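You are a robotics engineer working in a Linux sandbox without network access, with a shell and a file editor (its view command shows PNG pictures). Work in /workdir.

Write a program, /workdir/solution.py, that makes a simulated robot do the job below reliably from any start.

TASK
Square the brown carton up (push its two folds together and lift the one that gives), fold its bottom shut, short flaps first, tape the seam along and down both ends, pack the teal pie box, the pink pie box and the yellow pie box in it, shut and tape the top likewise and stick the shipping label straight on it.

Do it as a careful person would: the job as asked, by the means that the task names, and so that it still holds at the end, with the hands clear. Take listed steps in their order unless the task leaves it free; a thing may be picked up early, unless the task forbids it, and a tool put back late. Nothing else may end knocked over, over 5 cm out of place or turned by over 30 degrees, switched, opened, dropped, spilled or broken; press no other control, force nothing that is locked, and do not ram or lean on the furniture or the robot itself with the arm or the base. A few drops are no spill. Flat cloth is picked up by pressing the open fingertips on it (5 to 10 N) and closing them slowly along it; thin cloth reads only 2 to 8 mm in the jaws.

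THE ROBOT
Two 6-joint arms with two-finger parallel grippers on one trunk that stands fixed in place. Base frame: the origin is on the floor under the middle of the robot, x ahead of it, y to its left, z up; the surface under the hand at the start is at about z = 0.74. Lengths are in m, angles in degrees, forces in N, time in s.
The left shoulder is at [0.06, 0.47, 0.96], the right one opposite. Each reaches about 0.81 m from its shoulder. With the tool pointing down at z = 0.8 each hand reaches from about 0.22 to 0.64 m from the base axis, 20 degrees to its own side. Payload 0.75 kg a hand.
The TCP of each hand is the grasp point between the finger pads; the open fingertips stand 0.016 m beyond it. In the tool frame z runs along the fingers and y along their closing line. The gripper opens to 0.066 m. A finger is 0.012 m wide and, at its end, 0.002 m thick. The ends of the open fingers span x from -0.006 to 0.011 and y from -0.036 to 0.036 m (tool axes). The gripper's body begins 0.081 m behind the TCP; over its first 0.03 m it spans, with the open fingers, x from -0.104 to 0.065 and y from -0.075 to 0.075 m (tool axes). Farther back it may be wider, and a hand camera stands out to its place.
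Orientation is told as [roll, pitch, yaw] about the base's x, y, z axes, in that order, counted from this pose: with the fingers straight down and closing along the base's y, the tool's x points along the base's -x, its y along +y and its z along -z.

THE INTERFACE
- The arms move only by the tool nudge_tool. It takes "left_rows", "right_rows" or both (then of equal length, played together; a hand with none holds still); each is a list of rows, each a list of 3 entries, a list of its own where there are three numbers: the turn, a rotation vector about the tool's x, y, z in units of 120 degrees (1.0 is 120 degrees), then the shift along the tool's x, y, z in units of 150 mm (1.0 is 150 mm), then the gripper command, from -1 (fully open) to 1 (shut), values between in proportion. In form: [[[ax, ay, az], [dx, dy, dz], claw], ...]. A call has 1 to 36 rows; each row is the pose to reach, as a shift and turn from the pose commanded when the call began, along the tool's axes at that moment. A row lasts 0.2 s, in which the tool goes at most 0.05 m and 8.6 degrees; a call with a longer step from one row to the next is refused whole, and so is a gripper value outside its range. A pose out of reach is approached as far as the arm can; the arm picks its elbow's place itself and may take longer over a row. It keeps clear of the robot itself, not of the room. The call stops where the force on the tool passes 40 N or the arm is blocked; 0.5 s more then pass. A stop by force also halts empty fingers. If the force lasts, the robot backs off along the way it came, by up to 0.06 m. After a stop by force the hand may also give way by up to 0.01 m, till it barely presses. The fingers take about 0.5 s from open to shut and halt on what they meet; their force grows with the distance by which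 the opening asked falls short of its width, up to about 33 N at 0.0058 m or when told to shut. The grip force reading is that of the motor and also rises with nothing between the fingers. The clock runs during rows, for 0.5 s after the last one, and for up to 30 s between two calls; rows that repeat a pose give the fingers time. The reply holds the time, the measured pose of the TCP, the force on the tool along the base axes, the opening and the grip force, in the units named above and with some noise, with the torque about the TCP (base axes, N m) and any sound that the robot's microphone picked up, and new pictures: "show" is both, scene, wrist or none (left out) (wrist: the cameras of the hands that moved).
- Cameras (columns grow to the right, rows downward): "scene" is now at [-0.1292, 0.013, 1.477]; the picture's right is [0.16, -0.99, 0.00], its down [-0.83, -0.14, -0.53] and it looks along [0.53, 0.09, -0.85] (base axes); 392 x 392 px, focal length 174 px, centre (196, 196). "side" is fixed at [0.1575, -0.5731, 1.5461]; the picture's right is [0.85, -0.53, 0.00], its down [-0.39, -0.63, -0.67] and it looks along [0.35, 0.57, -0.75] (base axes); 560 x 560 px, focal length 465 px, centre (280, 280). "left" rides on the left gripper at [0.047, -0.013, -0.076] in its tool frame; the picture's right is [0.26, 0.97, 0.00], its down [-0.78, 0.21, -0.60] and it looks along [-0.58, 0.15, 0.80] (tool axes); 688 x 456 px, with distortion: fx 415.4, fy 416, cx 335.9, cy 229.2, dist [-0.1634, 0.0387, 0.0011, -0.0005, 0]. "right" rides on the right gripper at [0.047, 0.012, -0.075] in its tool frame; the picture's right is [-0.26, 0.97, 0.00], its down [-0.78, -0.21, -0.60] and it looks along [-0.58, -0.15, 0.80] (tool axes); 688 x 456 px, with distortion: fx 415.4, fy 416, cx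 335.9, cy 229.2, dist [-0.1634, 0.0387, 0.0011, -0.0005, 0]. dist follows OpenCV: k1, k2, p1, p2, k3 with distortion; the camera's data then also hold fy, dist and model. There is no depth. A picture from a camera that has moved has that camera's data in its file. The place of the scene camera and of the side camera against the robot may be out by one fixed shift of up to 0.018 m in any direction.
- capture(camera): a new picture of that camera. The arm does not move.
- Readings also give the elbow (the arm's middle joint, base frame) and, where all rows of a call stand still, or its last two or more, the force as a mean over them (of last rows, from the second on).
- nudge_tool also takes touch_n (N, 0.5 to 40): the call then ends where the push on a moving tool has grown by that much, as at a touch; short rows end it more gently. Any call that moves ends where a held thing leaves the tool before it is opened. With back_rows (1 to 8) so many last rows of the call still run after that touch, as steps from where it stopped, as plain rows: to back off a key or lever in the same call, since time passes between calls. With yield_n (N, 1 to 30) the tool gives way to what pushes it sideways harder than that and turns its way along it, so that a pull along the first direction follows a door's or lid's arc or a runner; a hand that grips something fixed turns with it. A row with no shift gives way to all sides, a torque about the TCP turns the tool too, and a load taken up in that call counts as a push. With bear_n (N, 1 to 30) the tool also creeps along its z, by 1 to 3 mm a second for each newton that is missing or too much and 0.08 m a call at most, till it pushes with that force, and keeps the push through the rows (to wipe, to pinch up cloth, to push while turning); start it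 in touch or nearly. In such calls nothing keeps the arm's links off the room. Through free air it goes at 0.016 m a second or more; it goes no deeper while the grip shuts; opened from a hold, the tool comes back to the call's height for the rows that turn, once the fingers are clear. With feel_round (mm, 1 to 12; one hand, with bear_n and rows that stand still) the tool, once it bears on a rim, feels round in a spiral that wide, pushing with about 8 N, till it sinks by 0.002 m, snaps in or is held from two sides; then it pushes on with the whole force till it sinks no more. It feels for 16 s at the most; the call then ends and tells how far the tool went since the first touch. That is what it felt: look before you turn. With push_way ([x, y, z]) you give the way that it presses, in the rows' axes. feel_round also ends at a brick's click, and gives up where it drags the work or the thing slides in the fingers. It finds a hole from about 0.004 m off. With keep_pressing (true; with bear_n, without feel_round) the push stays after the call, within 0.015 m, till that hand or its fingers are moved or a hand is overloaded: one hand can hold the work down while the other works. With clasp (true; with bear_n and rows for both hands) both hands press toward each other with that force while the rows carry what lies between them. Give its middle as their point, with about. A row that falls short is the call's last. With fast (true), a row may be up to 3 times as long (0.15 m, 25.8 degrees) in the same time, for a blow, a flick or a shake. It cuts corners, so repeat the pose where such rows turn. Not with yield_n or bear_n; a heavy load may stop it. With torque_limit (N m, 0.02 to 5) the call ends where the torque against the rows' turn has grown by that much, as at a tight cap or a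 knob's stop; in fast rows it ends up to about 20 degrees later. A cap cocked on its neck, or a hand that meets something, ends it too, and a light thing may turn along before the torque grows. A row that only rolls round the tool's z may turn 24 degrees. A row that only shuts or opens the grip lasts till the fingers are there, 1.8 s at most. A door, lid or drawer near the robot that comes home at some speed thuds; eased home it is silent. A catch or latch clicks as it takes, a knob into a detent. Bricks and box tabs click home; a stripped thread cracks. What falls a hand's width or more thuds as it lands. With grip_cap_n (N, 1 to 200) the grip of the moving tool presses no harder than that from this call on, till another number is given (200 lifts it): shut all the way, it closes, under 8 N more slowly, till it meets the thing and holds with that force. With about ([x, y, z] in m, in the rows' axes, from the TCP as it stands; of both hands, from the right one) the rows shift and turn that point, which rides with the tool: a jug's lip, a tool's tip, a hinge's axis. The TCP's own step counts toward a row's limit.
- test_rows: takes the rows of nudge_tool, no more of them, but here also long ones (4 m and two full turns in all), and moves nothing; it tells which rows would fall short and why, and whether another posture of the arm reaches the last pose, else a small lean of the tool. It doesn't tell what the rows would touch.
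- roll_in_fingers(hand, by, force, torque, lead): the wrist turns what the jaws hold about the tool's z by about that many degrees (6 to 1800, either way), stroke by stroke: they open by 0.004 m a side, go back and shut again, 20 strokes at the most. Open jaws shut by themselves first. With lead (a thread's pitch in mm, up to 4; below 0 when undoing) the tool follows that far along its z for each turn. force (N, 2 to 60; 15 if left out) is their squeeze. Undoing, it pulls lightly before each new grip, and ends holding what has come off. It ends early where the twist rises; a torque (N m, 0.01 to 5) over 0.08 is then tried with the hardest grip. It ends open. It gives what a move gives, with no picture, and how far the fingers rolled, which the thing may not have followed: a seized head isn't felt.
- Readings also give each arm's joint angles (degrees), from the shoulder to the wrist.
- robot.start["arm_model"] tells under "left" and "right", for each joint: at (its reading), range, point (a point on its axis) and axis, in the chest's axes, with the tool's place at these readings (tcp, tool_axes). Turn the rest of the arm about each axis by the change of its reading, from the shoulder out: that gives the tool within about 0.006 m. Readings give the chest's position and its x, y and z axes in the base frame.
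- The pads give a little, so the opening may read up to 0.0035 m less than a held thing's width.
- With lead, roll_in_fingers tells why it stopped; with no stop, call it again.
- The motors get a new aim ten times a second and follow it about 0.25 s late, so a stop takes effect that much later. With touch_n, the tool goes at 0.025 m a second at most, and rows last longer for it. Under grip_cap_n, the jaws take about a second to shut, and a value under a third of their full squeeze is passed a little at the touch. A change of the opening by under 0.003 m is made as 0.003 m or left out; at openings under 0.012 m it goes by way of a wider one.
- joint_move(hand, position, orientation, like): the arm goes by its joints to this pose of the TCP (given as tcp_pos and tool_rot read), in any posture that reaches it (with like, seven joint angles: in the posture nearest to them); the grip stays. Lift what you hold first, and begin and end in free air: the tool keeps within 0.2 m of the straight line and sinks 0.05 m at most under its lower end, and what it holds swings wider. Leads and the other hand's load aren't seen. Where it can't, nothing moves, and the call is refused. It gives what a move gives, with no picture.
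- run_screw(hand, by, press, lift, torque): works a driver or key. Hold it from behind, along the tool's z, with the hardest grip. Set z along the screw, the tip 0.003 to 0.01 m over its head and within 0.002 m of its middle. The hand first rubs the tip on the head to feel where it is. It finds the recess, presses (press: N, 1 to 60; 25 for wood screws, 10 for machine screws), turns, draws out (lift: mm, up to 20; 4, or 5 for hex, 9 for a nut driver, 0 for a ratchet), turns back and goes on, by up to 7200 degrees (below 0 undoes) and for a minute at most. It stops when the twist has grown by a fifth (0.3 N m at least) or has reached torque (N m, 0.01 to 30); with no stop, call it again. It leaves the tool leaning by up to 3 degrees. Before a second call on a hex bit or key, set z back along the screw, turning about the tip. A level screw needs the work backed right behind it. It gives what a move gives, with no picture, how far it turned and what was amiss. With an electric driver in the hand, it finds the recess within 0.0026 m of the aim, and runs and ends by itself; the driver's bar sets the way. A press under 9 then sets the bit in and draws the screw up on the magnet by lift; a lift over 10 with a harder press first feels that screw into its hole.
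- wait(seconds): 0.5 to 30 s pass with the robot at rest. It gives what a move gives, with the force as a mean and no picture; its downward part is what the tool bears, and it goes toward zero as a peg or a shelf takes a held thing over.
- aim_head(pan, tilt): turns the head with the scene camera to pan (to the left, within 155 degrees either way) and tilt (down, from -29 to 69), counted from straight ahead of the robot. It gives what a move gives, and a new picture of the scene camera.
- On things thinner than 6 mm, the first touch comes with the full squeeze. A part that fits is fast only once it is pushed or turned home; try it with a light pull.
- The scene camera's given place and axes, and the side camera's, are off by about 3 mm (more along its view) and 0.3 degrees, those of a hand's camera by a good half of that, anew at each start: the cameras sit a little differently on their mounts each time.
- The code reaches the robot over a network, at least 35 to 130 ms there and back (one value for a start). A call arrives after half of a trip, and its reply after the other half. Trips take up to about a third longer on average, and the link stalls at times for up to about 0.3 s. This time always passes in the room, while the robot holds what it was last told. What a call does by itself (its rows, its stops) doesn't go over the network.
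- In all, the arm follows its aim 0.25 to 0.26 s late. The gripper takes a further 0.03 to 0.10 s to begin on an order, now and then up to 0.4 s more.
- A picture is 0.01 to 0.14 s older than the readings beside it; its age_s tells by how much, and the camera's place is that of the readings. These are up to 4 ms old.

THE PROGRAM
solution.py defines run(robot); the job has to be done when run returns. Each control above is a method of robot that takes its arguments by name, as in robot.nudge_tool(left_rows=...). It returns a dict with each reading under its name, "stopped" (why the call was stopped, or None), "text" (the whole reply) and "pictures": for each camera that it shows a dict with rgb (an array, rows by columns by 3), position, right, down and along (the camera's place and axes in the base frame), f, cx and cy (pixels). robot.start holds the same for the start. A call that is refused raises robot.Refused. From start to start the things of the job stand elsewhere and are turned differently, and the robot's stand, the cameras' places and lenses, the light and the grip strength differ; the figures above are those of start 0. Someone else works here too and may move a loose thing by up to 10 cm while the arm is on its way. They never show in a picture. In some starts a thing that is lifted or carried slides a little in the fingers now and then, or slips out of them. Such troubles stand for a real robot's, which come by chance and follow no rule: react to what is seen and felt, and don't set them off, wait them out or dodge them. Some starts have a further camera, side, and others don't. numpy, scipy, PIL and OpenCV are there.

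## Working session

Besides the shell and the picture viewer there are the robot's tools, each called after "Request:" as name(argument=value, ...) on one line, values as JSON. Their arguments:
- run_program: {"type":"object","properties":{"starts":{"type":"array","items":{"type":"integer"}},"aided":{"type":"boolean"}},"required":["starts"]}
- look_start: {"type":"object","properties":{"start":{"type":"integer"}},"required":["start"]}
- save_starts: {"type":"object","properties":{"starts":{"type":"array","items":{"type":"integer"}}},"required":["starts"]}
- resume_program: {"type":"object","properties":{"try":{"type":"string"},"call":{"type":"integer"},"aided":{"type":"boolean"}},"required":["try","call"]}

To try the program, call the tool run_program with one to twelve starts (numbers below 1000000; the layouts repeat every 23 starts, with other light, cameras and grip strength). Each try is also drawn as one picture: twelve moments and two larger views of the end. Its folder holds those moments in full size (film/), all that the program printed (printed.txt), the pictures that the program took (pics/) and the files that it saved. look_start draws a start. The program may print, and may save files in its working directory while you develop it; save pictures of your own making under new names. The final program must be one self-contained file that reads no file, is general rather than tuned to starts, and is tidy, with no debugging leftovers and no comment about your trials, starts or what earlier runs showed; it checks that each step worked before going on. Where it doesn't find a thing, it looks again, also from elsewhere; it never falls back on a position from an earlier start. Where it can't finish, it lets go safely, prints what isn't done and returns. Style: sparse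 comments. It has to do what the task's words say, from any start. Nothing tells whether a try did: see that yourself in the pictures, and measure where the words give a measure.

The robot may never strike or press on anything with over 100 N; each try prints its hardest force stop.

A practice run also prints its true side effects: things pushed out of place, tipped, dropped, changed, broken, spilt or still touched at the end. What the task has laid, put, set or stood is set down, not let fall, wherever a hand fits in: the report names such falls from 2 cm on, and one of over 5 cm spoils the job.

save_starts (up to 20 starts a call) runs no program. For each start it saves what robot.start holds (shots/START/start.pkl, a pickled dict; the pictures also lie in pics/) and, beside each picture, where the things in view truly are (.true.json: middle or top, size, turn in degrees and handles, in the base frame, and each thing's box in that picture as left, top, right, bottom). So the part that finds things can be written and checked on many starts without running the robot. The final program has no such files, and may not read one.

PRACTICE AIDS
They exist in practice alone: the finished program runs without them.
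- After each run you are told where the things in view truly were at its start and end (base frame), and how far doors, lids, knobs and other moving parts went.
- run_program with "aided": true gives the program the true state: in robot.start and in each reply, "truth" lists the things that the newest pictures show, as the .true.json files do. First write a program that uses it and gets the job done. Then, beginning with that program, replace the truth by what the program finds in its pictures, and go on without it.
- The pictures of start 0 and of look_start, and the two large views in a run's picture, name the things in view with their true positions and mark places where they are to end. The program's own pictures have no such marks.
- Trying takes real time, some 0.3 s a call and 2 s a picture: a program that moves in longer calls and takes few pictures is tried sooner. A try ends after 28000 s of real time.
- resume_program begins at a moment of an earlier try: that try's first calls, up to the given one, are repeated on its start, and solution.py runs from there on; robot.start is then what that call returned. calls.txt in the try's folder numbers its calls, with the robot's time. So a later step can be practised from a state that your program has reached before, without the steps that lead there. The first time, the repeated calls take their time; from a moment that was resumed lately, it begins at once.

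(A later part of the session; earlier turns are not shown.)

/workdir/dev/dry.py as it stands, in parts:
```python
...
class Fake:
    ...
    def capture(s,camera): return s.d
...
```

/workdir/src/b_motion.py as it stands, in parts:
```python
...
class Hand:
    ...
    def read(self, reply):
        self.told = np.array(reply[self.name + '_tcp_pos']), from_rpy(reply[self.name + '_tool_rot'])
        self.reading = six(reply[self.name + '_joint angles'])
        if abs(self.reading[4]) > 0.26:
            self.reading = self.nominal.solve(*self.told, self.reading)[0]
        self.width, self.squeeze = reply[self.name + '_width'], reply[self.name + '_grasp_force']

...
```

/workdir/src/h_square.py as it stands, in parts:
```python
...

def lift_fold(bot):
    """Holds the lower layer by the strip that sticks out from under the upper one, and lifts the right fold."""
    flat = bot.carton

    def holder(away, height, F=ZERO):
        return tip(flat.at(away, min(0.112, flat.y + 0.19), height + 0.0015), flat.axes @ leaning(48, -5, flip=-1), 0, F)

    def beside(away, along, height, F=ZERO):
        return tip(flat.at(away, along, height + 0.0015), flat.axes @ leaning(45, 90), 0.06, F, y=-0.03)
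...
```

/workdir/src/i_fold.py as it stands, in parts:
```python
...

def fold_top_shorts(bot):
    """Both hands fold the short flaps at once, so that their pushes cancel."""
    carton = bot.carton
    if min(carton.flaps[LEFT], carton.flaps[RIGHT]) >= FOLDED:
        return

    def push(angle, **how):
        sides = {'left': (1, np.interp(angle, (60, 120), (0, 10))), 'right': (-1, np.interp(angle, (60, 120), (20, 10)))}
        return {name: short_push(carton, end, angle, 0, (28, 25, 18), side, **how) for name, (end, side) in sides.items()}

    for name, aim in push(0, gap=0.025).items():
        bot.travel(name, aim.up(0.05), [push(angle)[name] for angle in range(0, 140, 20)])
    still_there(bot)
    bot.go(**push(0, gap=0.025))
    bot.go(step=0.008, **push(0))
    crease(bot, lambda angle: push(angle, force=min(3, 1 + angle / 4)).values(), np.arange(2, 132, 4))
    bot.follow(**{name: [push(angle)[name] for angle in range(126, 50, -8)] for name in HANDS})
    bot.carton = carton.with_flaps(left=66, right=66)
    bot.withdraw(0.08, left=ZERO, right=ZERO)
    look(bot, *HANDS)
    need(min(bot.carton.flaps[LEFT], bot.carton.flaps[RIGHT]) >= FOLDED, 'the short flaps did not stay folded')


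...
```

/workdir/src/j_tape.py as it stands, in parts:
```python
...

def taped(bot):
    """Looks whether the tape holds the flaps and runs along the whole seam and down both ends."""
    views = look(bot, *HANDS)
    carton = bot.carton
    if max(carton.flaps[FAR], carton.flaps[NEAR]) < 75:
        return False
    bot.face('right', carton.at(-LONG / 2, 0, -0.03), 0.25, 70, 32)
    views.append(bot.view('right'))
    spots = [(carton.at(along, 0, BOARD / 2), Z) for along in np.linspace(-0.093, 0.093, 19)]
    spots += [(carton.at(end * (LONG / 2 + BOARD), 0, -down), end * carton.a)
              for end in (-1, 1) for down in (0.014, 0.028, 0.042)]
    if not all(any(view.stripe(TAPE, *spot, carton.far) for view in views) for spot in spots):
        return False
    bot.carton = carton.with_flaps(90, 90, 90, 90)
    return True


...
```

View /tmp/ev.png

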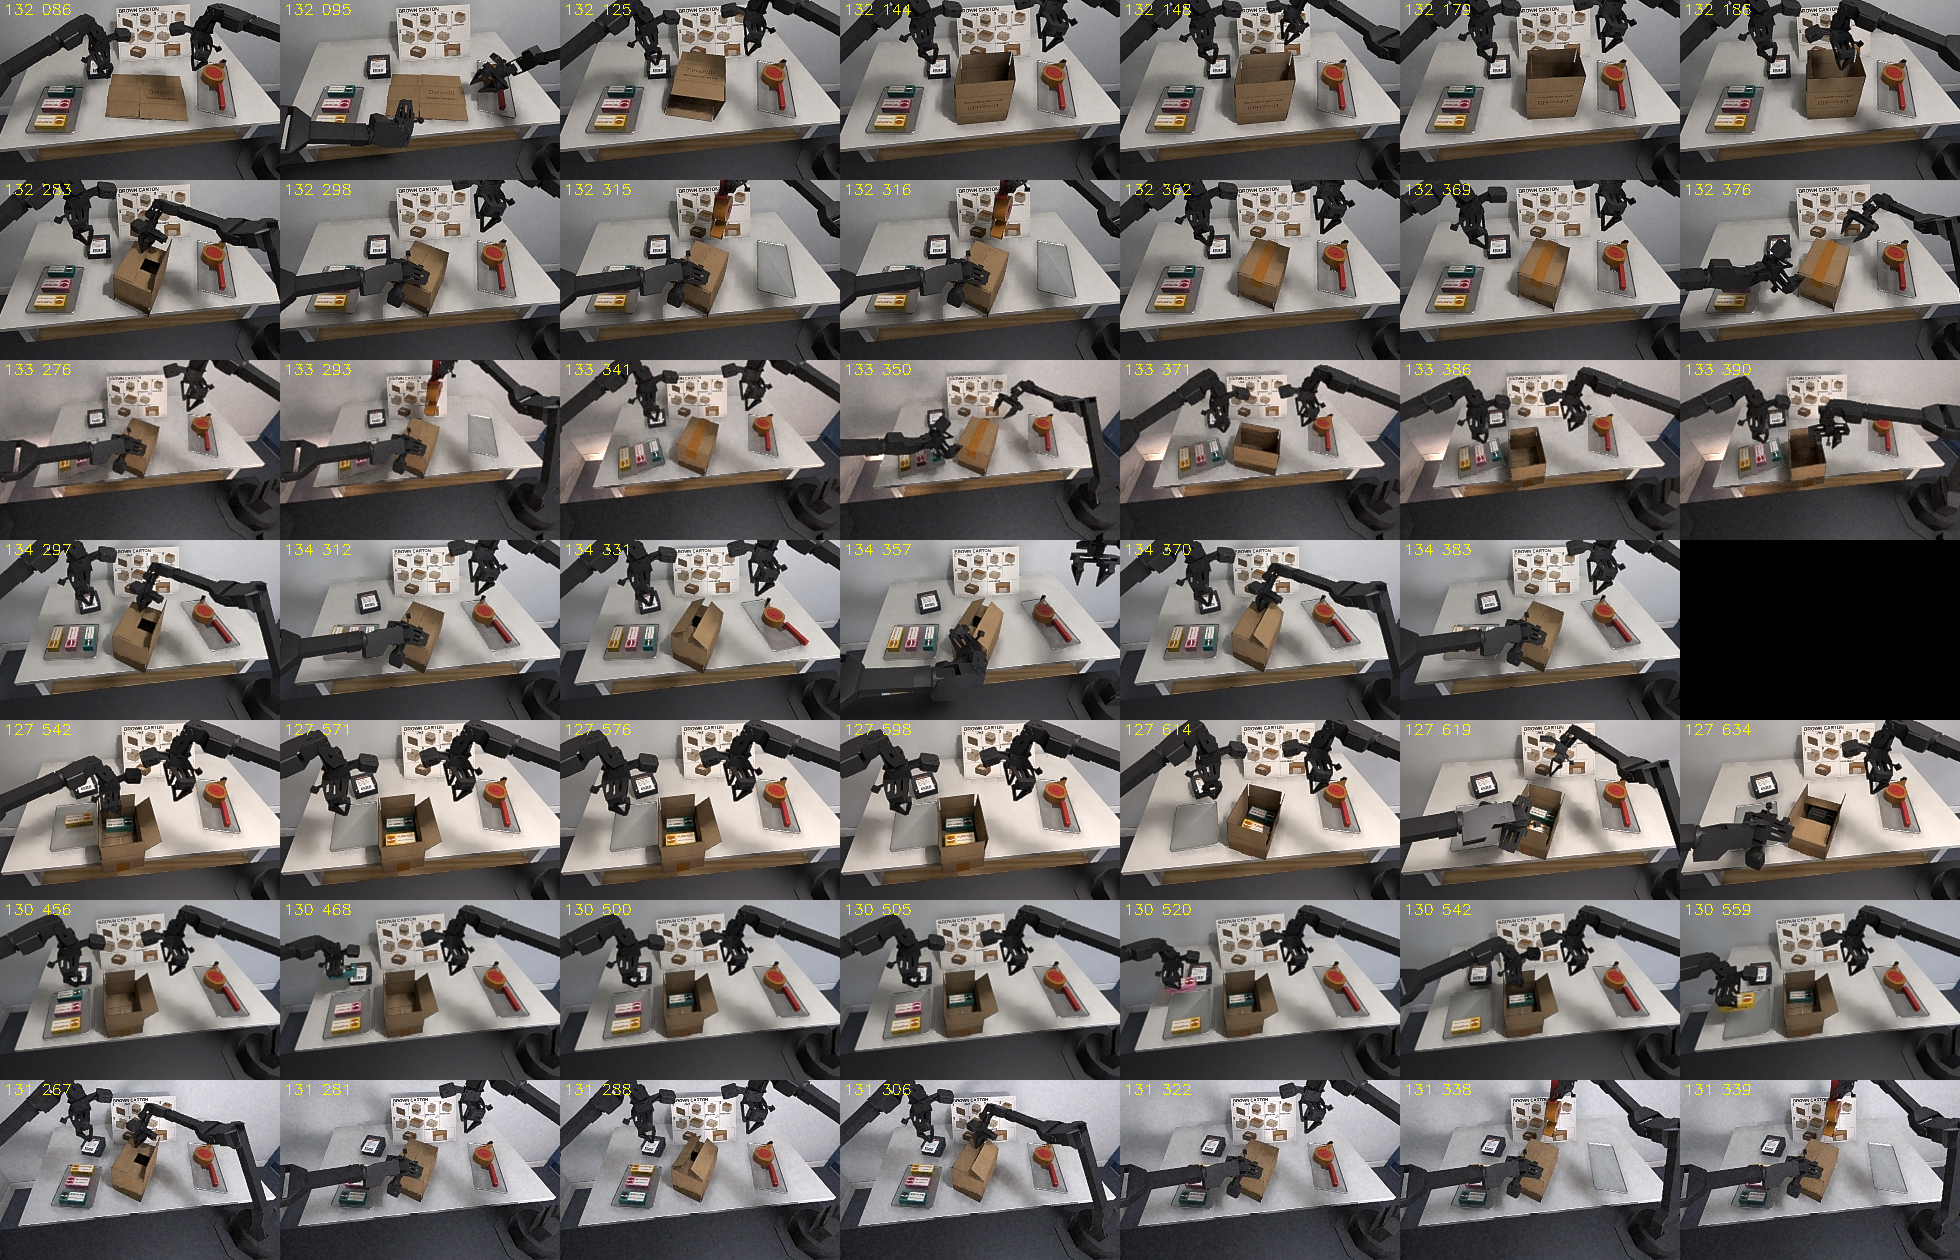

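```bash
cd /workdir && python3 - <<'E'
import cv2,numpy as np
d='runs/120_start132/pics/'
def g(n): return cv2.resize(np.clip(cv2.imread(d+n+'.png')*1.25,0,255).astype('u1'),(620,411),interpolation=cv2.INTER_AREA)
cv2.imwrite('/tmp/a.png',np.vstack([np.hstack([g(n) for n in r]) for r in (['363_left','364_right','366_right'],['396_left','397_right','399_right'])]))
E
python3 - <<'E'
import re
s=open('/workdir/src/j_tape.py').read()
i=s.index('def taped'); print(s[i:])
E
```

```text
def taped(bot):
    """Looks whether the tape holds the flaps and runs along the whole seam and down both ends."""
    views = look(bot, *HANDS)
    carton = bot.carton
    if max(carton.flaps[FAR], carton.flaps[NEAR]) < 75:
        return False
    bot.face('right', carton.at(-LONG / 2, 0, -0.03), 0.25, 70, 32)
    views.append(bot.view('right'))
    spots = [(carton.at(along, 0, BOARD / 2), Z) for along in np.linspace(-0.093, 0.093, 19)]
    spots += [(carton.at(end * (LONG / 2 + BOARD), 0, -down), end * carton.a)
              for end in (-1, 1) for down in (0.014, 0.028, 0.042)]
    if not all(any(view.stripe(TAPE, *spot, carton.far) for view in views) for spot in spots):
        return False
    bot.carton = carton.with_flaps(90, 90, 90, 90)
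    return True


def shut_and_tape(bot):
    if not bot.carton.shut:
        shut_long_flaps(bot)
    elif taped(bot):
        return
    else:
        hold_flaps(bot)
        look(bot, 'right')
    grip = fetch_gun(bot)
    grip.load(bot.right)
    try:
        still_there(bot)
        run_tape(bot, grip)
    finally:
        return_gun(bot, grip)
    need(taped(bot), 'the tape is not complete')
```

View /tmp/a.png

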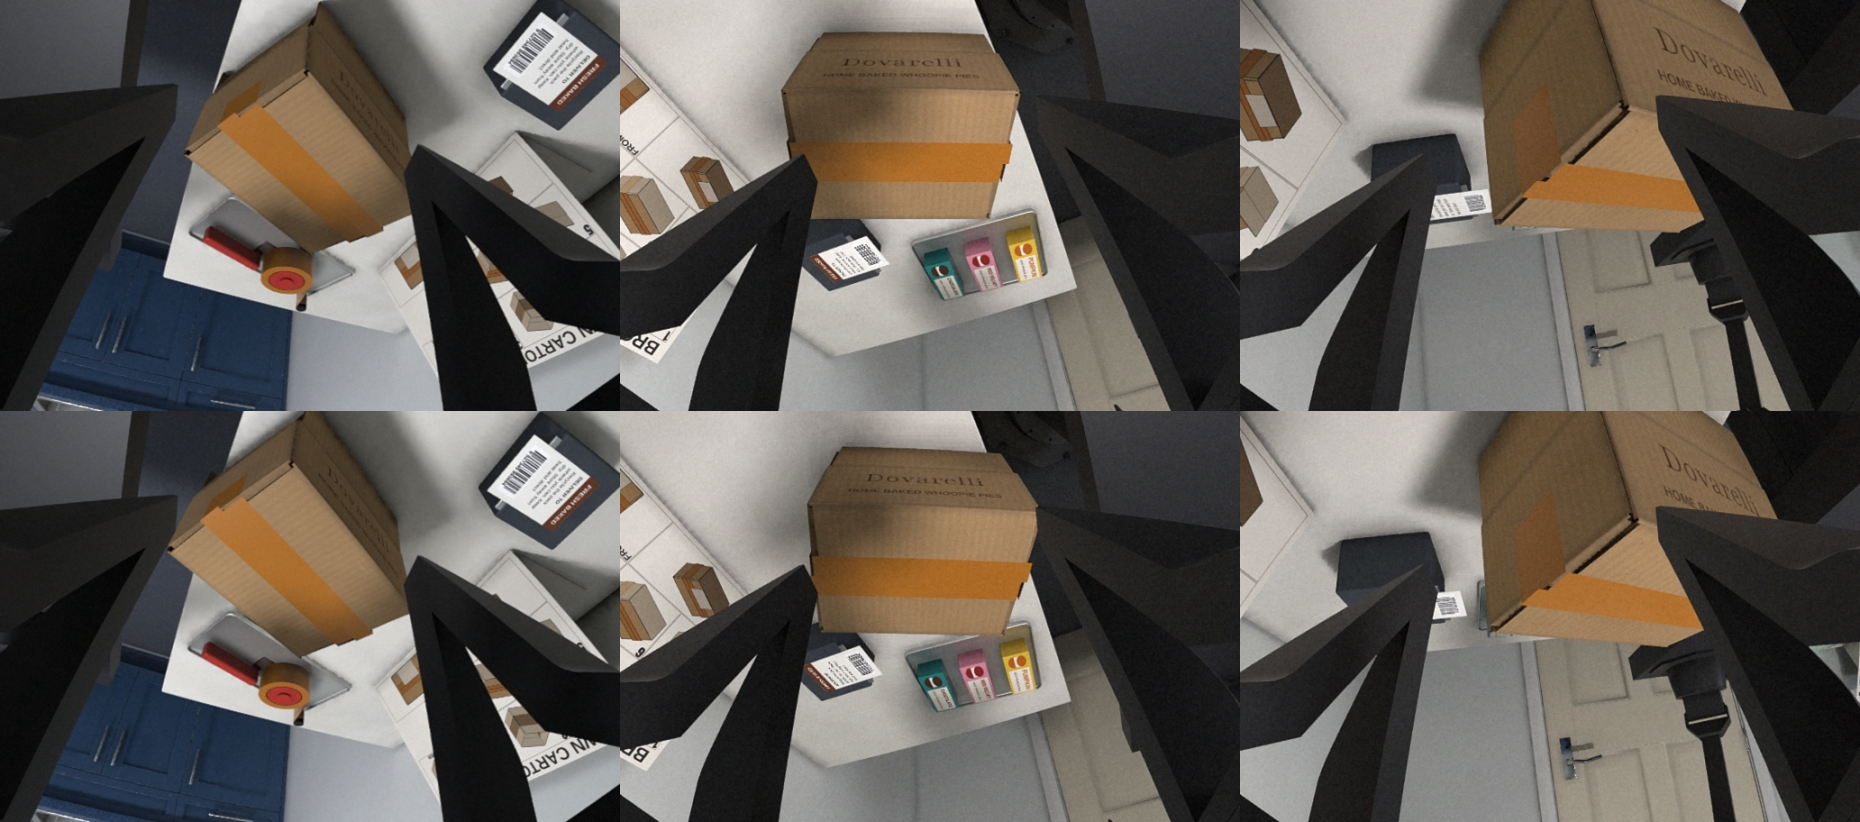

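```bash
cd /workdir && python3 - <<'E'
s=open('/workdir/src/i_fold.py').read()
print(s[:s.index('def fold_top_shorts')])
E
cat dev/probe.py | head -40; cat b.sh; cat dev/r.py
```

```text
# ---------------------------------------------------------------- folding the flaps

WORK = 0.397, -0.114, 150
FOLDED = 30
SPLAY = -2  # a long flap that is held leans out, clear of the short flaps' edges
CLASP_LEVEL = TABLE + 0.088


def short_push(carton, end, angle, far, lean, side, gap=0.0, force=0.0, radius=None):
    """The shut fingers on the outside of a short flap: end is 1 for the left one and -1 for the right one."""
    out = carton.a * end
    edge, normal = flap_axes(out, angle)
    radius = radius or np.interp(angle, (50, 100, 135), (0.064, 0.045, 0.035))
    hinge = carton.at(end * LONG / 2 - far * cos(carton.corner), far, -0.004)
    R = about(-carton.a, side) @ leaning(np.interp(angle, (0, 60, 130), lean), bearing(-out), flip=-end)
    return tip(hinge + edge * radius + normal * (BOARD + 0.002 + gap), R, 0, -normal * force)


def squared_about(carton, side):
    """The carton with right corners and its far or near wall left in place."""
    return carton.like(*carton.at(-side * SHORT / 2 * cos(carton.corner))[:2], carton.yaw, 90)


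def crease(bot, aims, angles):
    """Plays both hands' aims(angle) that fold a short flap, but backs off half way if the flap does not give."""
    def play(part):
        bot.follow(**dict(zip(HANDS, zip(*map(aims, part)))))

    play(angles[angles < 60])
    lags = {name: hand.beyond(hand.aim) for name, hand in bot.hands.items()}
    if (lags['left'] - lags['right']) @ bot.carton.a > 0.025:
        bot.go(step=0.01, **{name: hand.aim.pushing().moved(1.5 * lags[name]) for name, hand in bot.hands.items()})
        raise Trouble('a short flap is caught')
    play(angles[angles >= 60])


def fold_left_short(bot):
    """The right hand holds the far wall while the left one squares the corners and folds the left flap."""
    carton = bot.carton
    square = squared_about(carton, 1)
    pinch(bot, 'right', flap_pinch(carton, 1, SPLAY, -0.05, -16))
    hold = bot.right.aim

    def push(angle, far=0.058, **how):
        return short_push(square, 1, angle, far, (35, 28, 16), 24, **how)

    def both(angle):
        return push(angle, force=2), hold.pushing(square.a * np.interp(angle, (0, 10, 100, 130), (0, 2, 2, 0)))

    start = push(0, -0.055, gap=0.02 + SHORT * max(0, cos(carton.corner)), radius=0.01)
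    bot.travel('left', start.up(0.1), [push(angle) for angle in range(0, 140, 20)])
    bot.go(left=start)
    bot.go(step=0.008, hold=1, left=push(0, -0.055, gap=-0.003, force=0.5, radius=0.01))
    bot.go(left=push(0, -0.055, gap=0.025, radius=0.01))
    bot.go(left=push(0, gap=0.025))
    bot.settle('left')
    bot.go(step=0.008, left=push(0))
    crease(bot, both, np.arange(2, 137, 4))
    bot.follow(left=[push(angle) for angle in range(130, 45, -8)], right=[hold])
    bot.carton = square.with_flaps(left=66)
    bot.withdraw(0.04, left=0.04 * square.a - 0.02 * square.far + 0.04 * Z)
    let_go(bot, 'right')
    look(bot, *HANDS)


def fold_right_short(bot):
    """The left hand holds the near wall while the right one folds the right flap."""
    carton = bot.carton
    pinch(bot, 'left', flap_pinch(carton, -1, SPLAY, 0.065, 30, flip=1))
    hold = bot.left.aim

    def push(angle, **how):
        return short_push(carton, -1, angle, np.interp(angle, (70, 115), (-0.035, 0.015)), (30, 25, 16),
                          np.interp(angle, (70, 120), (0, 12)), **how)

    def both(angle):
        return (hold.pushing(-carton.a * np.interp(angle, (0, 30, 60, 100), (1, 4.5, 4, 0))),
                push(angle, force=min(4, 1 + angle / 4)))

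    bot.travel('right', push(0, gap=0.03).up(0.05), [push(angle) for angle in range(0, 130, 20)])
    bot.go(right=push(0, gap=0.03))
    bot.go(step=0.008, right=push(0))
    crease(bot, both, np.arange(4, 122, 4))
    bot.follow(right=[push(angle) for angle in range(116, 40, -8)], left=[hold])
    bot.carton = carton.with_flaps(right=53)
    bot.withdraw(right=ZERO)
    let_go(bot, 'left')
    look(bot, *HANDS)


def fold_bottom_shorts(bot):
    for flap, fold in ((LEFT, fold_left_short), (RIGHT, fold_right_short)):
        if bot.carton.flaps[flap] < FOLDED:
            bot.carton = bot.carton.facing(90)
            if not near_to(bot.carton, upturned(bot), (0.025, 0.025, 12)):
                slide(bot, upturned(bot))
            fold(bot)
            need(bot.carton.flaps[flap] >= FOLDED, 'a short flap did not stay folded')



import numpy as np
from scipy.spatial.transform import Rotation as Ro
def run(robot):
    s=robot.start
    for h in ('left',):
        R=Ro.from_euler('xyz',s[h+'_tool_rot'],degrees=True).as_matrix()@np.diag([-1.,1,-1])
        print(h,s[h+'_tcp_pos'],'z bearing %.1f'%np.degrees(np.arctan2(R[1,2],R[0,2])),R[:,0].round(3),s[h+'_width'],s[h+'_grasp_force'])
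    T={}
    for c in ('scene','left','right','side'):
        try: T.update({t['name']:t for t in robot.capture(camera=c)['truth']})
        except Exception as e: pass
    for n,t in T.items():
        if 'label' in n: print(n[-18:],t.get('centre'),t.get('yaw'),t.get('tilt'))
#!/bin/sh
# b.sh MAIN [dry starts...] : dev build
cd /workdir; m=$1; shift; cat src/*.py dev/hooks.py dev/m2.py $m > solution.py; python3 -m py_compile solution.py && [ -n "$1" ] && python3 dev/dry2.py "$@" 2>&1 | tail -60; true
def run(robot): stages(Bot(Spy(robot)), troubles=6)
```

```bash
cd /workdir && python3 - <<'E'
import cv2,numpy as np
d='runs/120_start132/pics/'
def g(n):
    im=cv2.imread(d+n+'.png')
    if 'scene' in n: im=im[160:300,110:321]
    return cv2.resize(np.clip(im*1.25,0,255).astype('u1'),(560,371),interpolation=cv2.INTER_CUBIC)
cv2.imwrite('/tmp/a.png',np.vstack([np.hstack([g(n) for n in r]) for r in (['148_scene','145_left','146_right'],['179_scene','180_left','181_right'])]))
E
sed -n 112,150p runs/120_start136/calls.txt | tr '\n' ';'
```

```text
112 185.3 s nudge_tool;113 185.5 s capture;114 187.2 s nudge_tool;115 189.9 s nudge_tool;116 191.2 s nudge_tool;117 191.3 s capture;118 191.5 s capture;119 192.9 s nudge_tool;120 197.2 s nudge_tool;121 198.0 s nudge_tool;122 199.6 s nudge_tool;123 200.9 s nudge_tool;124 204.1 s nudge_tool;125 205.1 s nudge_tool;126 206.0 s nudge_tool;127 207.0 s nudge_tool;128 207.9 s nudge_tool;129 209.7 s nudge_tool;130 215.2 s nudge_tool;131 216.1 s nudge_tool;132 217.1 s nudge_tool;133 218.0 s nudge_tool;134 221.7 s nudge_tool;135 224.8 s nudge_tool;136 224.9 s capture;137 225.1 s capture;138 225.2 s capture;139 228.4 s nudge_tool;140 233.9 s nudge_tool;141 235.3 s nudge_tool;142 235.5 s capture;143 236.4 s nudge_tool;144 237.8 s nudge_tool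;145 239.5 s nudge_tool;146 245.3 s nudge_tool;147 247.0 s nudge_tool;148 248.0 s nudge_tool;149 249.2 s nudge_tool;150 251.3 s nudge_tool;
```

View /tmp/a.png

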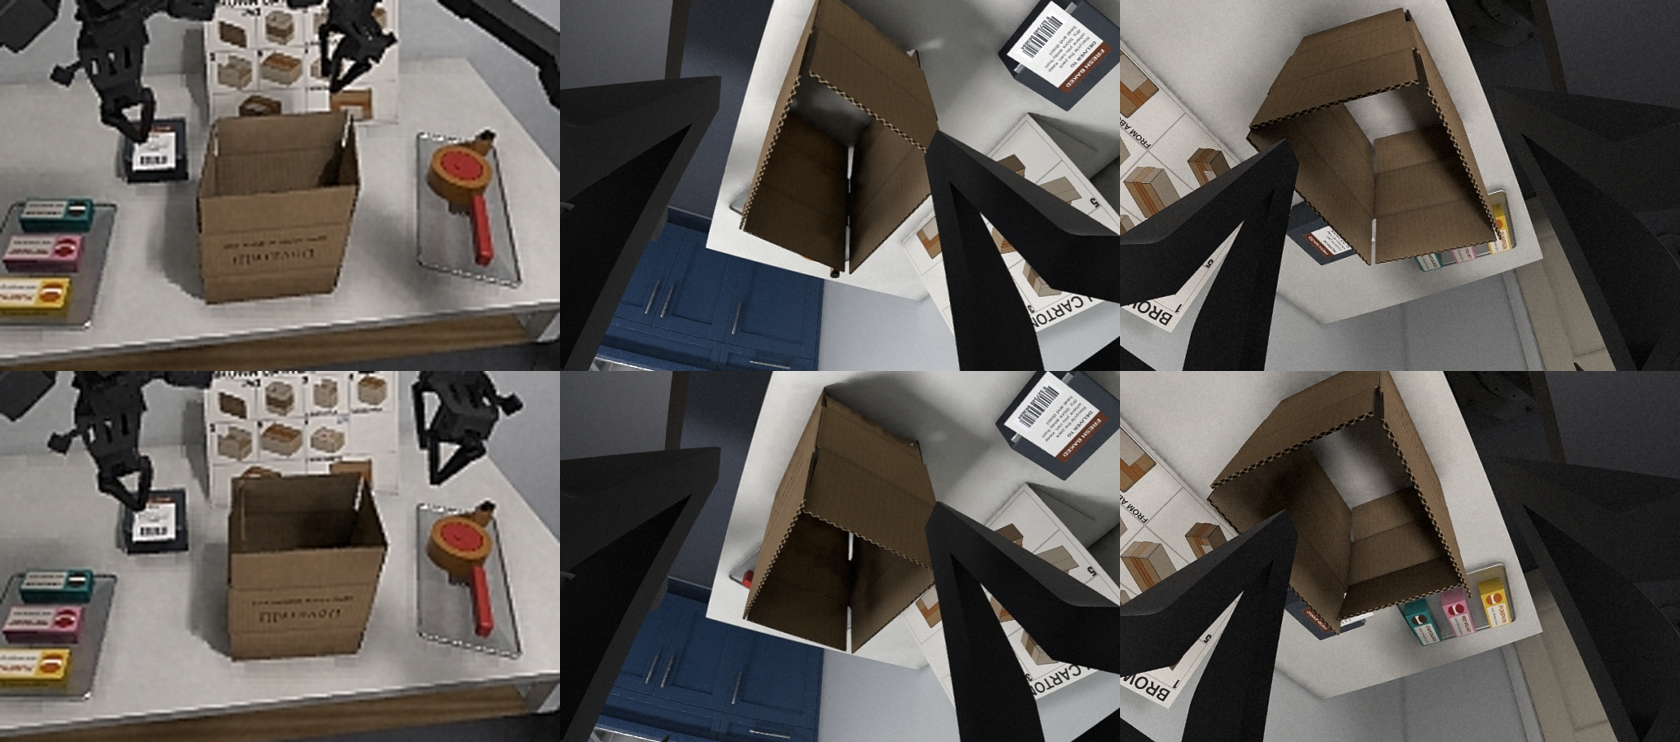

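```bash
cd /workdir && cat > dev/probe2.py <<'E'
import numpy as np
def run(robot):
    s=robot.start
    for h in ('left','right'):
        print(h,s[h+'_tcp_pos'],s[h+'_tool_rot'],s[h+'_width'],s[h+'_grasp_force'],s[h+'_wrist_force'])
    T={}
    for c in ('scene','left','right','side'):
        try: T.update({t['name']:t for t in robot.capture(camera=c)['truth']})
        except Exception as e: pass
    for n,t in T.items():
        if 'carton' in n and 'top' not in n: print(n[12:],{k:v for k,v in t.items() if k in ('centre','yaw','tilt','angle','turned','at','value')})
E
cp dev/probe2.py solution.py
```

```text
(no output)
```

Request:
resume_program(try="120_start132", call=139, aided=true)

```text
start 132: the program ran to its end; ended at 232 s after 4 calls; force stops 0; side effects: order carton left bottom is still touched; order carton back bottom is still touched; picture: runs/121_start132/film.png
truly, at the start (base frame, m): brown carton middle [0.454, -0.095, 0.742], turned -94.0 degrees; pie box middle [0.512, 0.238, 0.762], turned 83.0 degrees; brown carton inside top [0.409, -0.092, 0.818], turned -94.0 degrees; pie box middle [0.433, 0.248, 0.762], turned 83.0 degrees; pie box middle [0.353, 0.257, 0.762], turned 83.0 degrees; shipping label middle [0.615, 0.063, 0.815], turned -91.0 degrees; brown carton left bottom flap middle [0.371, -0.059, 0.748], turned to 0.0 degrees (shut 90.0, open 0.0); brown carton front bottom flap middle [0.365, -0.089, 0.742], turned to 0.0 degrees (shut 90.0, open 0.0); brown carton left wall middle [0.456, -0.065, 0.748], turned to 2.0 degrees (shut 90.0, open 0.0); brown carton back bottom flap middle [0.356, -0.239, 0.751], turned to 0.0 degrees (shut 90.0, open 0.0); brown carton back wall middle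 [0.444, -0.245, 0.751], turned to 178.0 degrees (shut 90.0, open 0.0); brown carton left top flap middle [0.541, -0.07, 0.748], turned to 0.0 degrees (shut 90.0, open 0.0); brown carton front top flap middle [0.543, -0.101, 0.742], turned to 0.0 degrees (shut 90.0, open 0.0); brown carton back top flap middle [0.533, -0.25, 0.751], turned to 0.0 degrees (shut 90.0, open 0.0); order tray middle [0.433, 0.248, 0.745], turned -7.0 degrees; label feeder middle [0.641, 0.062, 0.777], turned -91.0 degrees
truly, at the end (base frame, m): brown carton middle [0.336, -0.187, 0.866], turned -91.0 degrees; pie box middle [0.512, 0.238, 0.762], turned 83.0 degrees; brown carton inside top [0.413, -0.189, 0.911], turned -91.0 degrees; pie box middle [0.433, 0.248, 0.762], turned 83.0 degrees; pie box middle [0.353, 0.257, 0.762], turned 83.0 degrees; shipping label middle [0.615, 0.063, 0.815], turned -91.0 degrees; brown carton back bottom flap middle [0.49, -0.161, 0.955], turned to -3.6 degrees (shut 90.0, open 0.0); brown carton left bottom flap middle [0.417, -0.085, 0.947], turned to 28.6 degrees (shut 90.0, open 0.0); brown carton right bottom flap middle [0.41, -0.281, 0.951], turned to -0.4 degrees (shut 90.0, open 0.0); brown carton back wall middle [0.488, -0.161, 0.866], turned to 78.8 degrees (shut 90.0, open 0.0); brown carton left wall middle [0.414, -0.067, 0.866], turned to 101.2 degrees (shut 90.0, open 0.0); brown carton right wall middle [0.41, -0.281, 0.866], turned to 101.2 degrees (shut 90.0, open 0.0); brown carton front bottom flap middle [0.336, -0.187, 0.955], turned to -0.0 degrees (shut 90.0, open 0.0); brown carton left top flap middle [0.415, -0.075, 0.782], turned to 11.4 degrees (shut 90.0, open 0.0); brown carton back top flap middle [0.49, -0.161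, 0.778], turned to -3.0 degrees (shut 90.0, open 0.0); brown carton right top flap middle [0.41, -0.281, 0.782], turned to 0.0 degrees (shut 90.0, open 0.0)
truly, parts that move: brown carton left bottom flap turns from 90 (shut) to 0 (open) degrees: 0 at the start, 0 to 28.6 on the way, 28.6 at the end; brown carton front bottom flap turns from 90 (shut) to 0 (open) degrees: 0 at the start, 0 to 3.8 on the way, -0 at the end; brown carton left wall turns from 90 (shut) to 0 (open) degrees: 2 at the start, 2 to 128.5 on the way, 101.2 at the end; brown carton back bottom flap turns from 90 (shut) to 0 (open) degrees: 0 at the start, -3.6 to 1.8 on the way, -3.6 at the end; brown carton back wall turns from 90 (shut) to 0 (open) degrees: 178 at the start, 51.5 to 178 on the way, 78.8 at the end; brown carton left top flap turns from 90 (shut) to 0 (open) degrees: 0 at the start, 0 to 28.2 on the way, 11.4 at the end; brown carton front top flap turns from 90 (shut) to 0 (open) degrees: 0 at the start, -0.1 to 0.1 on the way, -0.1 at the end; brown carton back top flap turns from 90 (shut) to 0 (open) degrees: 0 at the start, -17.6 to 0 on the way, -3 at the end
left [0.4609, -0.0763, 0.9739] [-27.2, -25.9, -0.1] 0.0 25.0 [-7.5, 16.4, 5.4]
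right [0.4899, -0.2117, 0.966] [1.3, -11.2, 92.9] 0.0025 33.3 [1.6, -5.1, 0.0]
 {'centre': [0.336, -0.187, 0.866], 'yaw': -91.0, 'tilt': 90}
 inside {'yaw': -91.0}
 back bottom flap {'centre': [0.49, -0.161, 0.955]}
 left bottom flap {'centre': [0.417, -0.085, 0.947]}
 right bottom flap {'centre': [0.41, -0.281, 0.951]}
 back wall {'centre': [0.488, -0.161, 0.866]}
 left wall {'centre': [0.414, -0.067, 0.866]}
 right wall {'centre': [0.41, -0.281, 0.866]}
 front bottom flap {'centre': [0.336, -0.187, 0.955]}
```

Request:
resume_program(try="120_start132", call=124, aided=true)

```text
start 132: the program ran to its end; ended at 208 s after 4 calls; force stops 0; side effects: none; picture: runs/122_start132/film.png
truly, at the start (base frame, m): brown carton middle [0.454, -0.095, 0.742], turned -94.0 degrees; pie box middle [0.512, 0.238, 0.762], turned 83.0 degrees; brown carton inside top [0.409, -0.092, 0.818], turned -94.0 degrees; pie box middle [0.433, 0.248, 0.762], turned 83.0 degrees; pie box middle [0.353, 0.257, 0.762], turned 83.0 degrees; shipping label middle [0.615, 0.063, 0.815], turned -91.0 degrees; brown carton left bottom flap middle [0.371, -0.059, 0.748], turned to 0.0 degrees (shut 90.0, open 0.0); brown carton front bottom flap middle [0.365, -0.089, 0.742], turned to 0.0 degrees (shut 90.0, open 0.0); brown carton left wall middle [0.456, -0.065, 0.748], turned to 2.0 degrees (shut 90.0, open 0.0); brown carton back bottom flap middle [0.356, -0.239, 0.751], turned to 0.0 degrees (shut 90.0, open 0.0); brown carton back wall middle [0.444, -0.245, 0.751], turned to 178.0 degrees (shut 90.0, open 0.0); brown carton left top flap middle [0.541, -0.07, 0.748], turned to 0.0 degrees (shut 90.0, open 0.0); brown carton front top flap middle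 [0.543, -0.101, 0.742], turned to 0.0 degrees (shut 90.0, open 0.0); brown carton back top flap middle [0.533, -0.25, 0.751], turned to 0.0 degrees (shut 90.0, open 0.0); order tray middle [0.433, 0.248, 0.745], turned -7.0 degrees; label feeder middle [0.641, 0.062, 0.777], turned -91.0 degrees
truly, at the end (base frame, m): brown carton middle [0.327, -0.114, 0.866], turned -90.0 degrees; pie box middle [0.512, 0.238, 0.762], turned 83.0 degrees; brown carton inside top [0.404, -0.115, 0.911], turned -90.0 degrees; pie box middle [0.433, 0.248, 0.762], turned 83.0 degrees; pie box middle [0.353, 0.257, 0.762], turned 83.0 degrees; shipping label middle [0.615, 0.063, 0.815], turned -91.0 degrees; brown carton back bottom flap middle [0.478, -0.148, 0.955], turned to -0.4 degrees (shut 90.0, open 0.0); brown carton right bottom flap middle [0.402, -0.238, 0.951], turned to -0.4 degrees (shut 90.0, open 0.0); brown carton back wall middle [0.477, -0.148, 0.866], turned to 102.7 degrees (shut 90.0, open 0.0); brown carton right wall middle [0.402, -0.238, 0.866], turned to 77.3 degrees (shut 90.0, open 0.0); brown carton front bottom flap middle [0.327, -0.114, 0.955], turned to -0.0 degrees (shut 90.0, open 0.0); brown carton left bottom flap middle [0.403, -0.025, 0.951], turned to 0.8 degrees (shut 90.0, open 0.0); brown carton left wall middle [0.403, -0.024, 0.866], turned to 77.3 degrees (shut 90.0, open 0.0); brown carton back top flap middle [0.48, -0.148, 0.778], turned to -4.1 degrees (shut 90.0, open 0.0); brown carton right top flap middle [0.402, -0.238, 0.781], turned to 0.0 degrees (shut 90.0, open 0.0); brown carton front top flap middle [0.327, -0.114, 0.778], turned to -0.0 degrees (shut 90.0, open 0.0)
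truly, parts that move: brown carton left bottom flap turns from 90 (shut) to 0 (open) degrees: 0 at the start, 0 to 1.1 on the way, 0.8 at the end; brown carton front bottom flap turns from 90 (shut) to 0 (open) degrees: 0 at the start, 0 to 3.8 on the way, -0 at the end; brown carton left wall turns from 90 (shut) to 0 (open) degrees: 2 at the start, 2 to 128.5 on the way, 77.3 at the end; brown carton back bottom flap turns from 90 (shut) to 0 (open) degrees: 0 at the start, -1.7 to 1.8 on the way, -0.4 at the end; brown carton back wall turns from 90 (shut) to 0 (open) degrees: 178 at the start, 51.5 to 178 on the way, 102.7 at the end; brown carton left top flap turns from 90 (shut) to 0 (open) degrees: 0 at the start, 0 to 28.2 on the way, 11.4 at the end; brown carton front top flap turns from 90 (shut) to 0 (open) degrees: 0 at the start, 0 to 0.1 on the way, -0 at the end; brown carton back top flap turns from 90 (shut) to 0 (open) degrees: 0 at the start, -17.6 to 0 on the way, -4.1 at the end
left [0.3334, 0.0515, 1.1371] [1.3, -9.6, -81.0] 0.0657 0.0 [-7.7, 11.1, -10.6]
right [0.4817, -0.2153, 1.0541] [1.7, -11.3, 93.1] 0.0404 0.1 [-11.6, -5.2, -5.6]
 {'centre': [0.327, -0.114, 0.866], 'yaw': -90.0, 'tilt': 90}
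 inside {'yaw': -90.0}
 back bottom flap {'centre': [0.478, -0.148, 0.955]}
 right bottom flap {'centre': [0.402, -0.238, 0.951]}
 back wall {'centre': [0.477, -0.148, 0.866]}
 right wall {'centre': [0.402, -0.238, 0.866]}
 front bottom flap {'centre': [0.327, -0.114, 0.955]}
 left bottom flap {'centre': [0.403, -0.025, 0.951]}
 left wall {'centre': [0.403, -0.024, 0.866]}
```

```bash
cd /workdir && python3 - <<'E'
s=open('/workdir/src/h_square.py').read()
print(s[s.index('def lift_fold'):])
E
```

```text
def lift_fold(bot):
    """Holds the lower layer by the strip that sticks out from under the upper one, and lifts the right fold."""
    flat = bot.carton

    def holder(away, height, F=ZERO):
        return tip(flat.at(away, min(0.112, flat.y + 0.19), height + 0.0015), flat.axes @ leaning(48, -5, flip=-1), 0, F)

    def beside(away, along, height, F=ZERO):
        return tip(flat.at(away, along, height + 0.0015), flat.axes @ leaning(45, 90), 0.06, F, y=-0.03)

    def off_gun(away):
        hand = bot.right.balls(bot.right.posture(beside(away, 0.38, 0)))
        return min(0.012, clearance(hand, bot.things['gun']), clearance((flat.at(away, 0.39, 0), 0), tray_blocks(bot.gun)))

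    lifter = partial(beside, max((-0.065, -0.045, -0.025, -0.085), key=off_gun))

    def arc(angle):
        radius = np.interp(angle, (0, 30), (0.139, 0.13))
        return lifter(LONG + radius * cos(angle) + BOARD * sin(angle), radius * sin(angle) + BOARD * (1 - cos(angle)))

    def holding():
        return 0.0015 < bot.left.tip[2] - TABLE - 0.0015 - left[2] < 0.0062

    bot.travel('left', holder(-0.138, 0.07).back(0.03))
    bot.travel('right', lifter(0.38, 0.06).back(0.03))
    still_there(bot)
    bot.go(left=holder(-0.138, 0.02), right=lifter(0.38, 0.02))
    left, right = bot.touch(left=holder(-0.138, 0, -3 * Z), right=lifter(0.38, 0, -3 * Z))
    bot.go(step=0.005, hold=1, left=holder(-0.136, 0.0062).moved(left), right=lifter(0.38, 0.001).moved(right))
    for away in (-0.13, -0.124, -0.118):
        bot.settle('left', within=0.001, tries=2)
        bot.go(step=0.002, hold=1, left=holder(away, 0.0062).moved(left))
    bot.go(step=0.002, hold=1, left=holder(-0.118, 0.003, flat.away - 8 * Z).moved(left))
    need(holding(), 'the fingers missed the lower layer')
    bot.go(step=0.004, hold=1, right=lifter(0.348, 0.001).moved(right))
    for angles in ((1, 15), (15, 40), (40, 127), (127, 50)):
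        bot.follow(right=[aim.moved(right) for aim in sweep_of(arc, [(angle,) for angle in angles], 0.012)])
        need(holding(), 'the lower layer slipped away')
    bot.carton = flat.like(*flat.values[:3], 56)
    bot.go(left=bot.left.aim.pushing())
    off = bot.left.aim.up(0.011).opened(0.012)
    for aim in (off, off.rolled(48), off):  # the twist frees a fingertip that has dug into the board
        bot.go(hold=1, left=aim)
    bot.withdraw(left=-0.026 * flat.away, right=0.05 * flat.along)
    look(bot, *HANDS)
    need(bot.carton.corner >= 45, 'the carton did not open')


def left_fold(carton, corner, along=0.0, lean=45):
    """The open fingers low on the left wall."""
    spot = carton.at(-0.016, 0.014 * cos(corner) / sin(corner) - 0.004 + along, 0.017)
    return tip(spot, carton.axes @ leaning(lean, -90, True), 0.06, x=-0.004)


def right_fold(carton, corner, down=0.0, push=0.0):
    """The fingers astride the upper right fold; they open with it, so that they don't wedge."""
    half = min(0.033, 0.041 * sin(corner / 2) + BOARD * cos(corner / 2))
    depth = (half * cos(corner / 2) - BOARD) / sin(corner / 2)
    R = carton.axes @ leaning(90 - corner / 2, 90)
    fold = carton.at(0, LONG + SHORT * cos(corner), BOARD + SHORT * sin(corner))
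    return tip(fold + R[:, 2] * depth, R, min(0.066, 2 * half + 0.005), push * R[:, 2] - down * Z)


def push_folds(bot):
    """Pushes the two folds together, then bends the creases on until the carton stays square."""
    carton, yaw = bot.carton, max(bot.carton.yaw, -91)
    shift = max(0, carton.at(0, 0, 0)[1] + 0.05)
    here, there = (carton.like(*(carton.at(0, by, 0) + heading(yaw) * LONG / 2)[:2], yaw) for by in (0, shift))
    start = left_fold(here, carton.corner, -0.018, 25 if shift > 0.03 else 45)
    bot.travel('left', start.up(0.09))
    still_there(bot)
    bot.go(step=0.02, left=start)
    bot.go(step=0.012, turn=3, hold=1, left=left_fold(there, carton.corner))
    bot.carton = there
    look(bot, 'right')
    carton = bot.carton
    need(carton.corner > 38, 'the carton sank back')
    start = right_fold(carton, carton.corner)
    bot.travel('right', start.back(0.06).up(0.02).opened(0.066))
    bot.go(right=start.back(0.04).opened(0.066))
    bot.go(step=0.01, right=start.opened(0.066), left=left_fold(carton, carton.corner))
    bot.go(hold=1, right=start)
    corners = np.linspace(min(carton.corner, 85), 92, 12)
    bot.follow(left=[left_fold(carton, corner) for corner in corners],
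               right=[right_fold(carton, corner, push=1.5) for corner in corners])
    bot.go(right=right_fold(carton, 92, 4))
    bot.withdraw(0.03, left=0.03 * Z - 0.04 * carton.along)
    bot.go(left=bot.left.aim.moved(0.1 * Z - 0.12 * carton.along - 0.08 * carton.away))
    over = [right_fold(carton, corner, np.interp(corner, (92, 130), (4, 1.5))) for corner in np.linspace(92, 142, 12)]
    back = [right_fold(carton, corner, np.interp(corner, (92, 130), (0, 1))) for corner in np.linspace(142, 88, 12)]
    bot.follow(right=over + back)
    bot.carton = carton.like(*carton.values[:3], 76)
    bot.withdraw(0.03, right=0.04 * Z + 0.04 * carton.along)
    look(bot, *HANDS)
    need(bot.carton.corner >= 68, 'the carton did not stay square')


def square_up(bot):
    if isinstance(bot.carton, Standing):
        return
    if bot.carton.corner < 45:
        drag_flat(bot)
        lift_fold(bot)
    if bot.carton.corner < 68:
        if not near_to(bot.carton, flat_place(bot) - [0, 0.035, 0], (0.02, 0.06, 8)):
            slide(bot, flat_place(bot), lambda lying: hinge_pinch(*upper_hinge(lying)))
        push_folds(bot)


def upturned(bot):
    return max(0.405, bot.edge + 0.095), -0.125, 90


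def turn_over(bot):
    """Takes the carton by a bottom flap and stands it on its top flaps."""
    if isinstance(bot.carton, Standing):
        return
    lying = bot.carton
    standing = Standing(*upturned(bot), lying.corner, 0, 0, 0, 0, inverted=True)
    start, end, yaw = np.array(upper_hinge(lying)[:3]), standing.at(0, (SHORT + BOARD) / 2), lying.yaw + 180
    keys = [(*start, yaw, 0), (*start + 0.02 * Z, yaw, 0)]
    for turn in range(15, 91, 15):
        x, y, _ = start + (end - start) * (turn / 90) ** 2
        keys.append((x, y, TABLE + 0.017 + 0.156 * cos(turn) + 0.177 * sin(turn), yaw + (90 - yaw) * turn / 90, turn))
    path = sweep_of(hinge_pinch, keys)
    landing = sweep_of(hinge_pinch, [keys[-1], (*end + 0.01 * Z, 90, 92), (*end, 90, 90)], 0.005)
    bot.travel('left', AWAY['left'])
    pinch(bot, 'right', hinge_pinch(*keys[0]), path)
    bot.right.carry(0.8)
    try:
        bot.follow(right=path)
        bot.carton = standing
        bot.follow(right=landing)
    finally:
        bot.right.carry()
    let_go(bot, 'right')
    look(bot, *HANDS, also=[lying])
    need(isinstance(bot.carton, Standing), 'the carton did not stand up')
```

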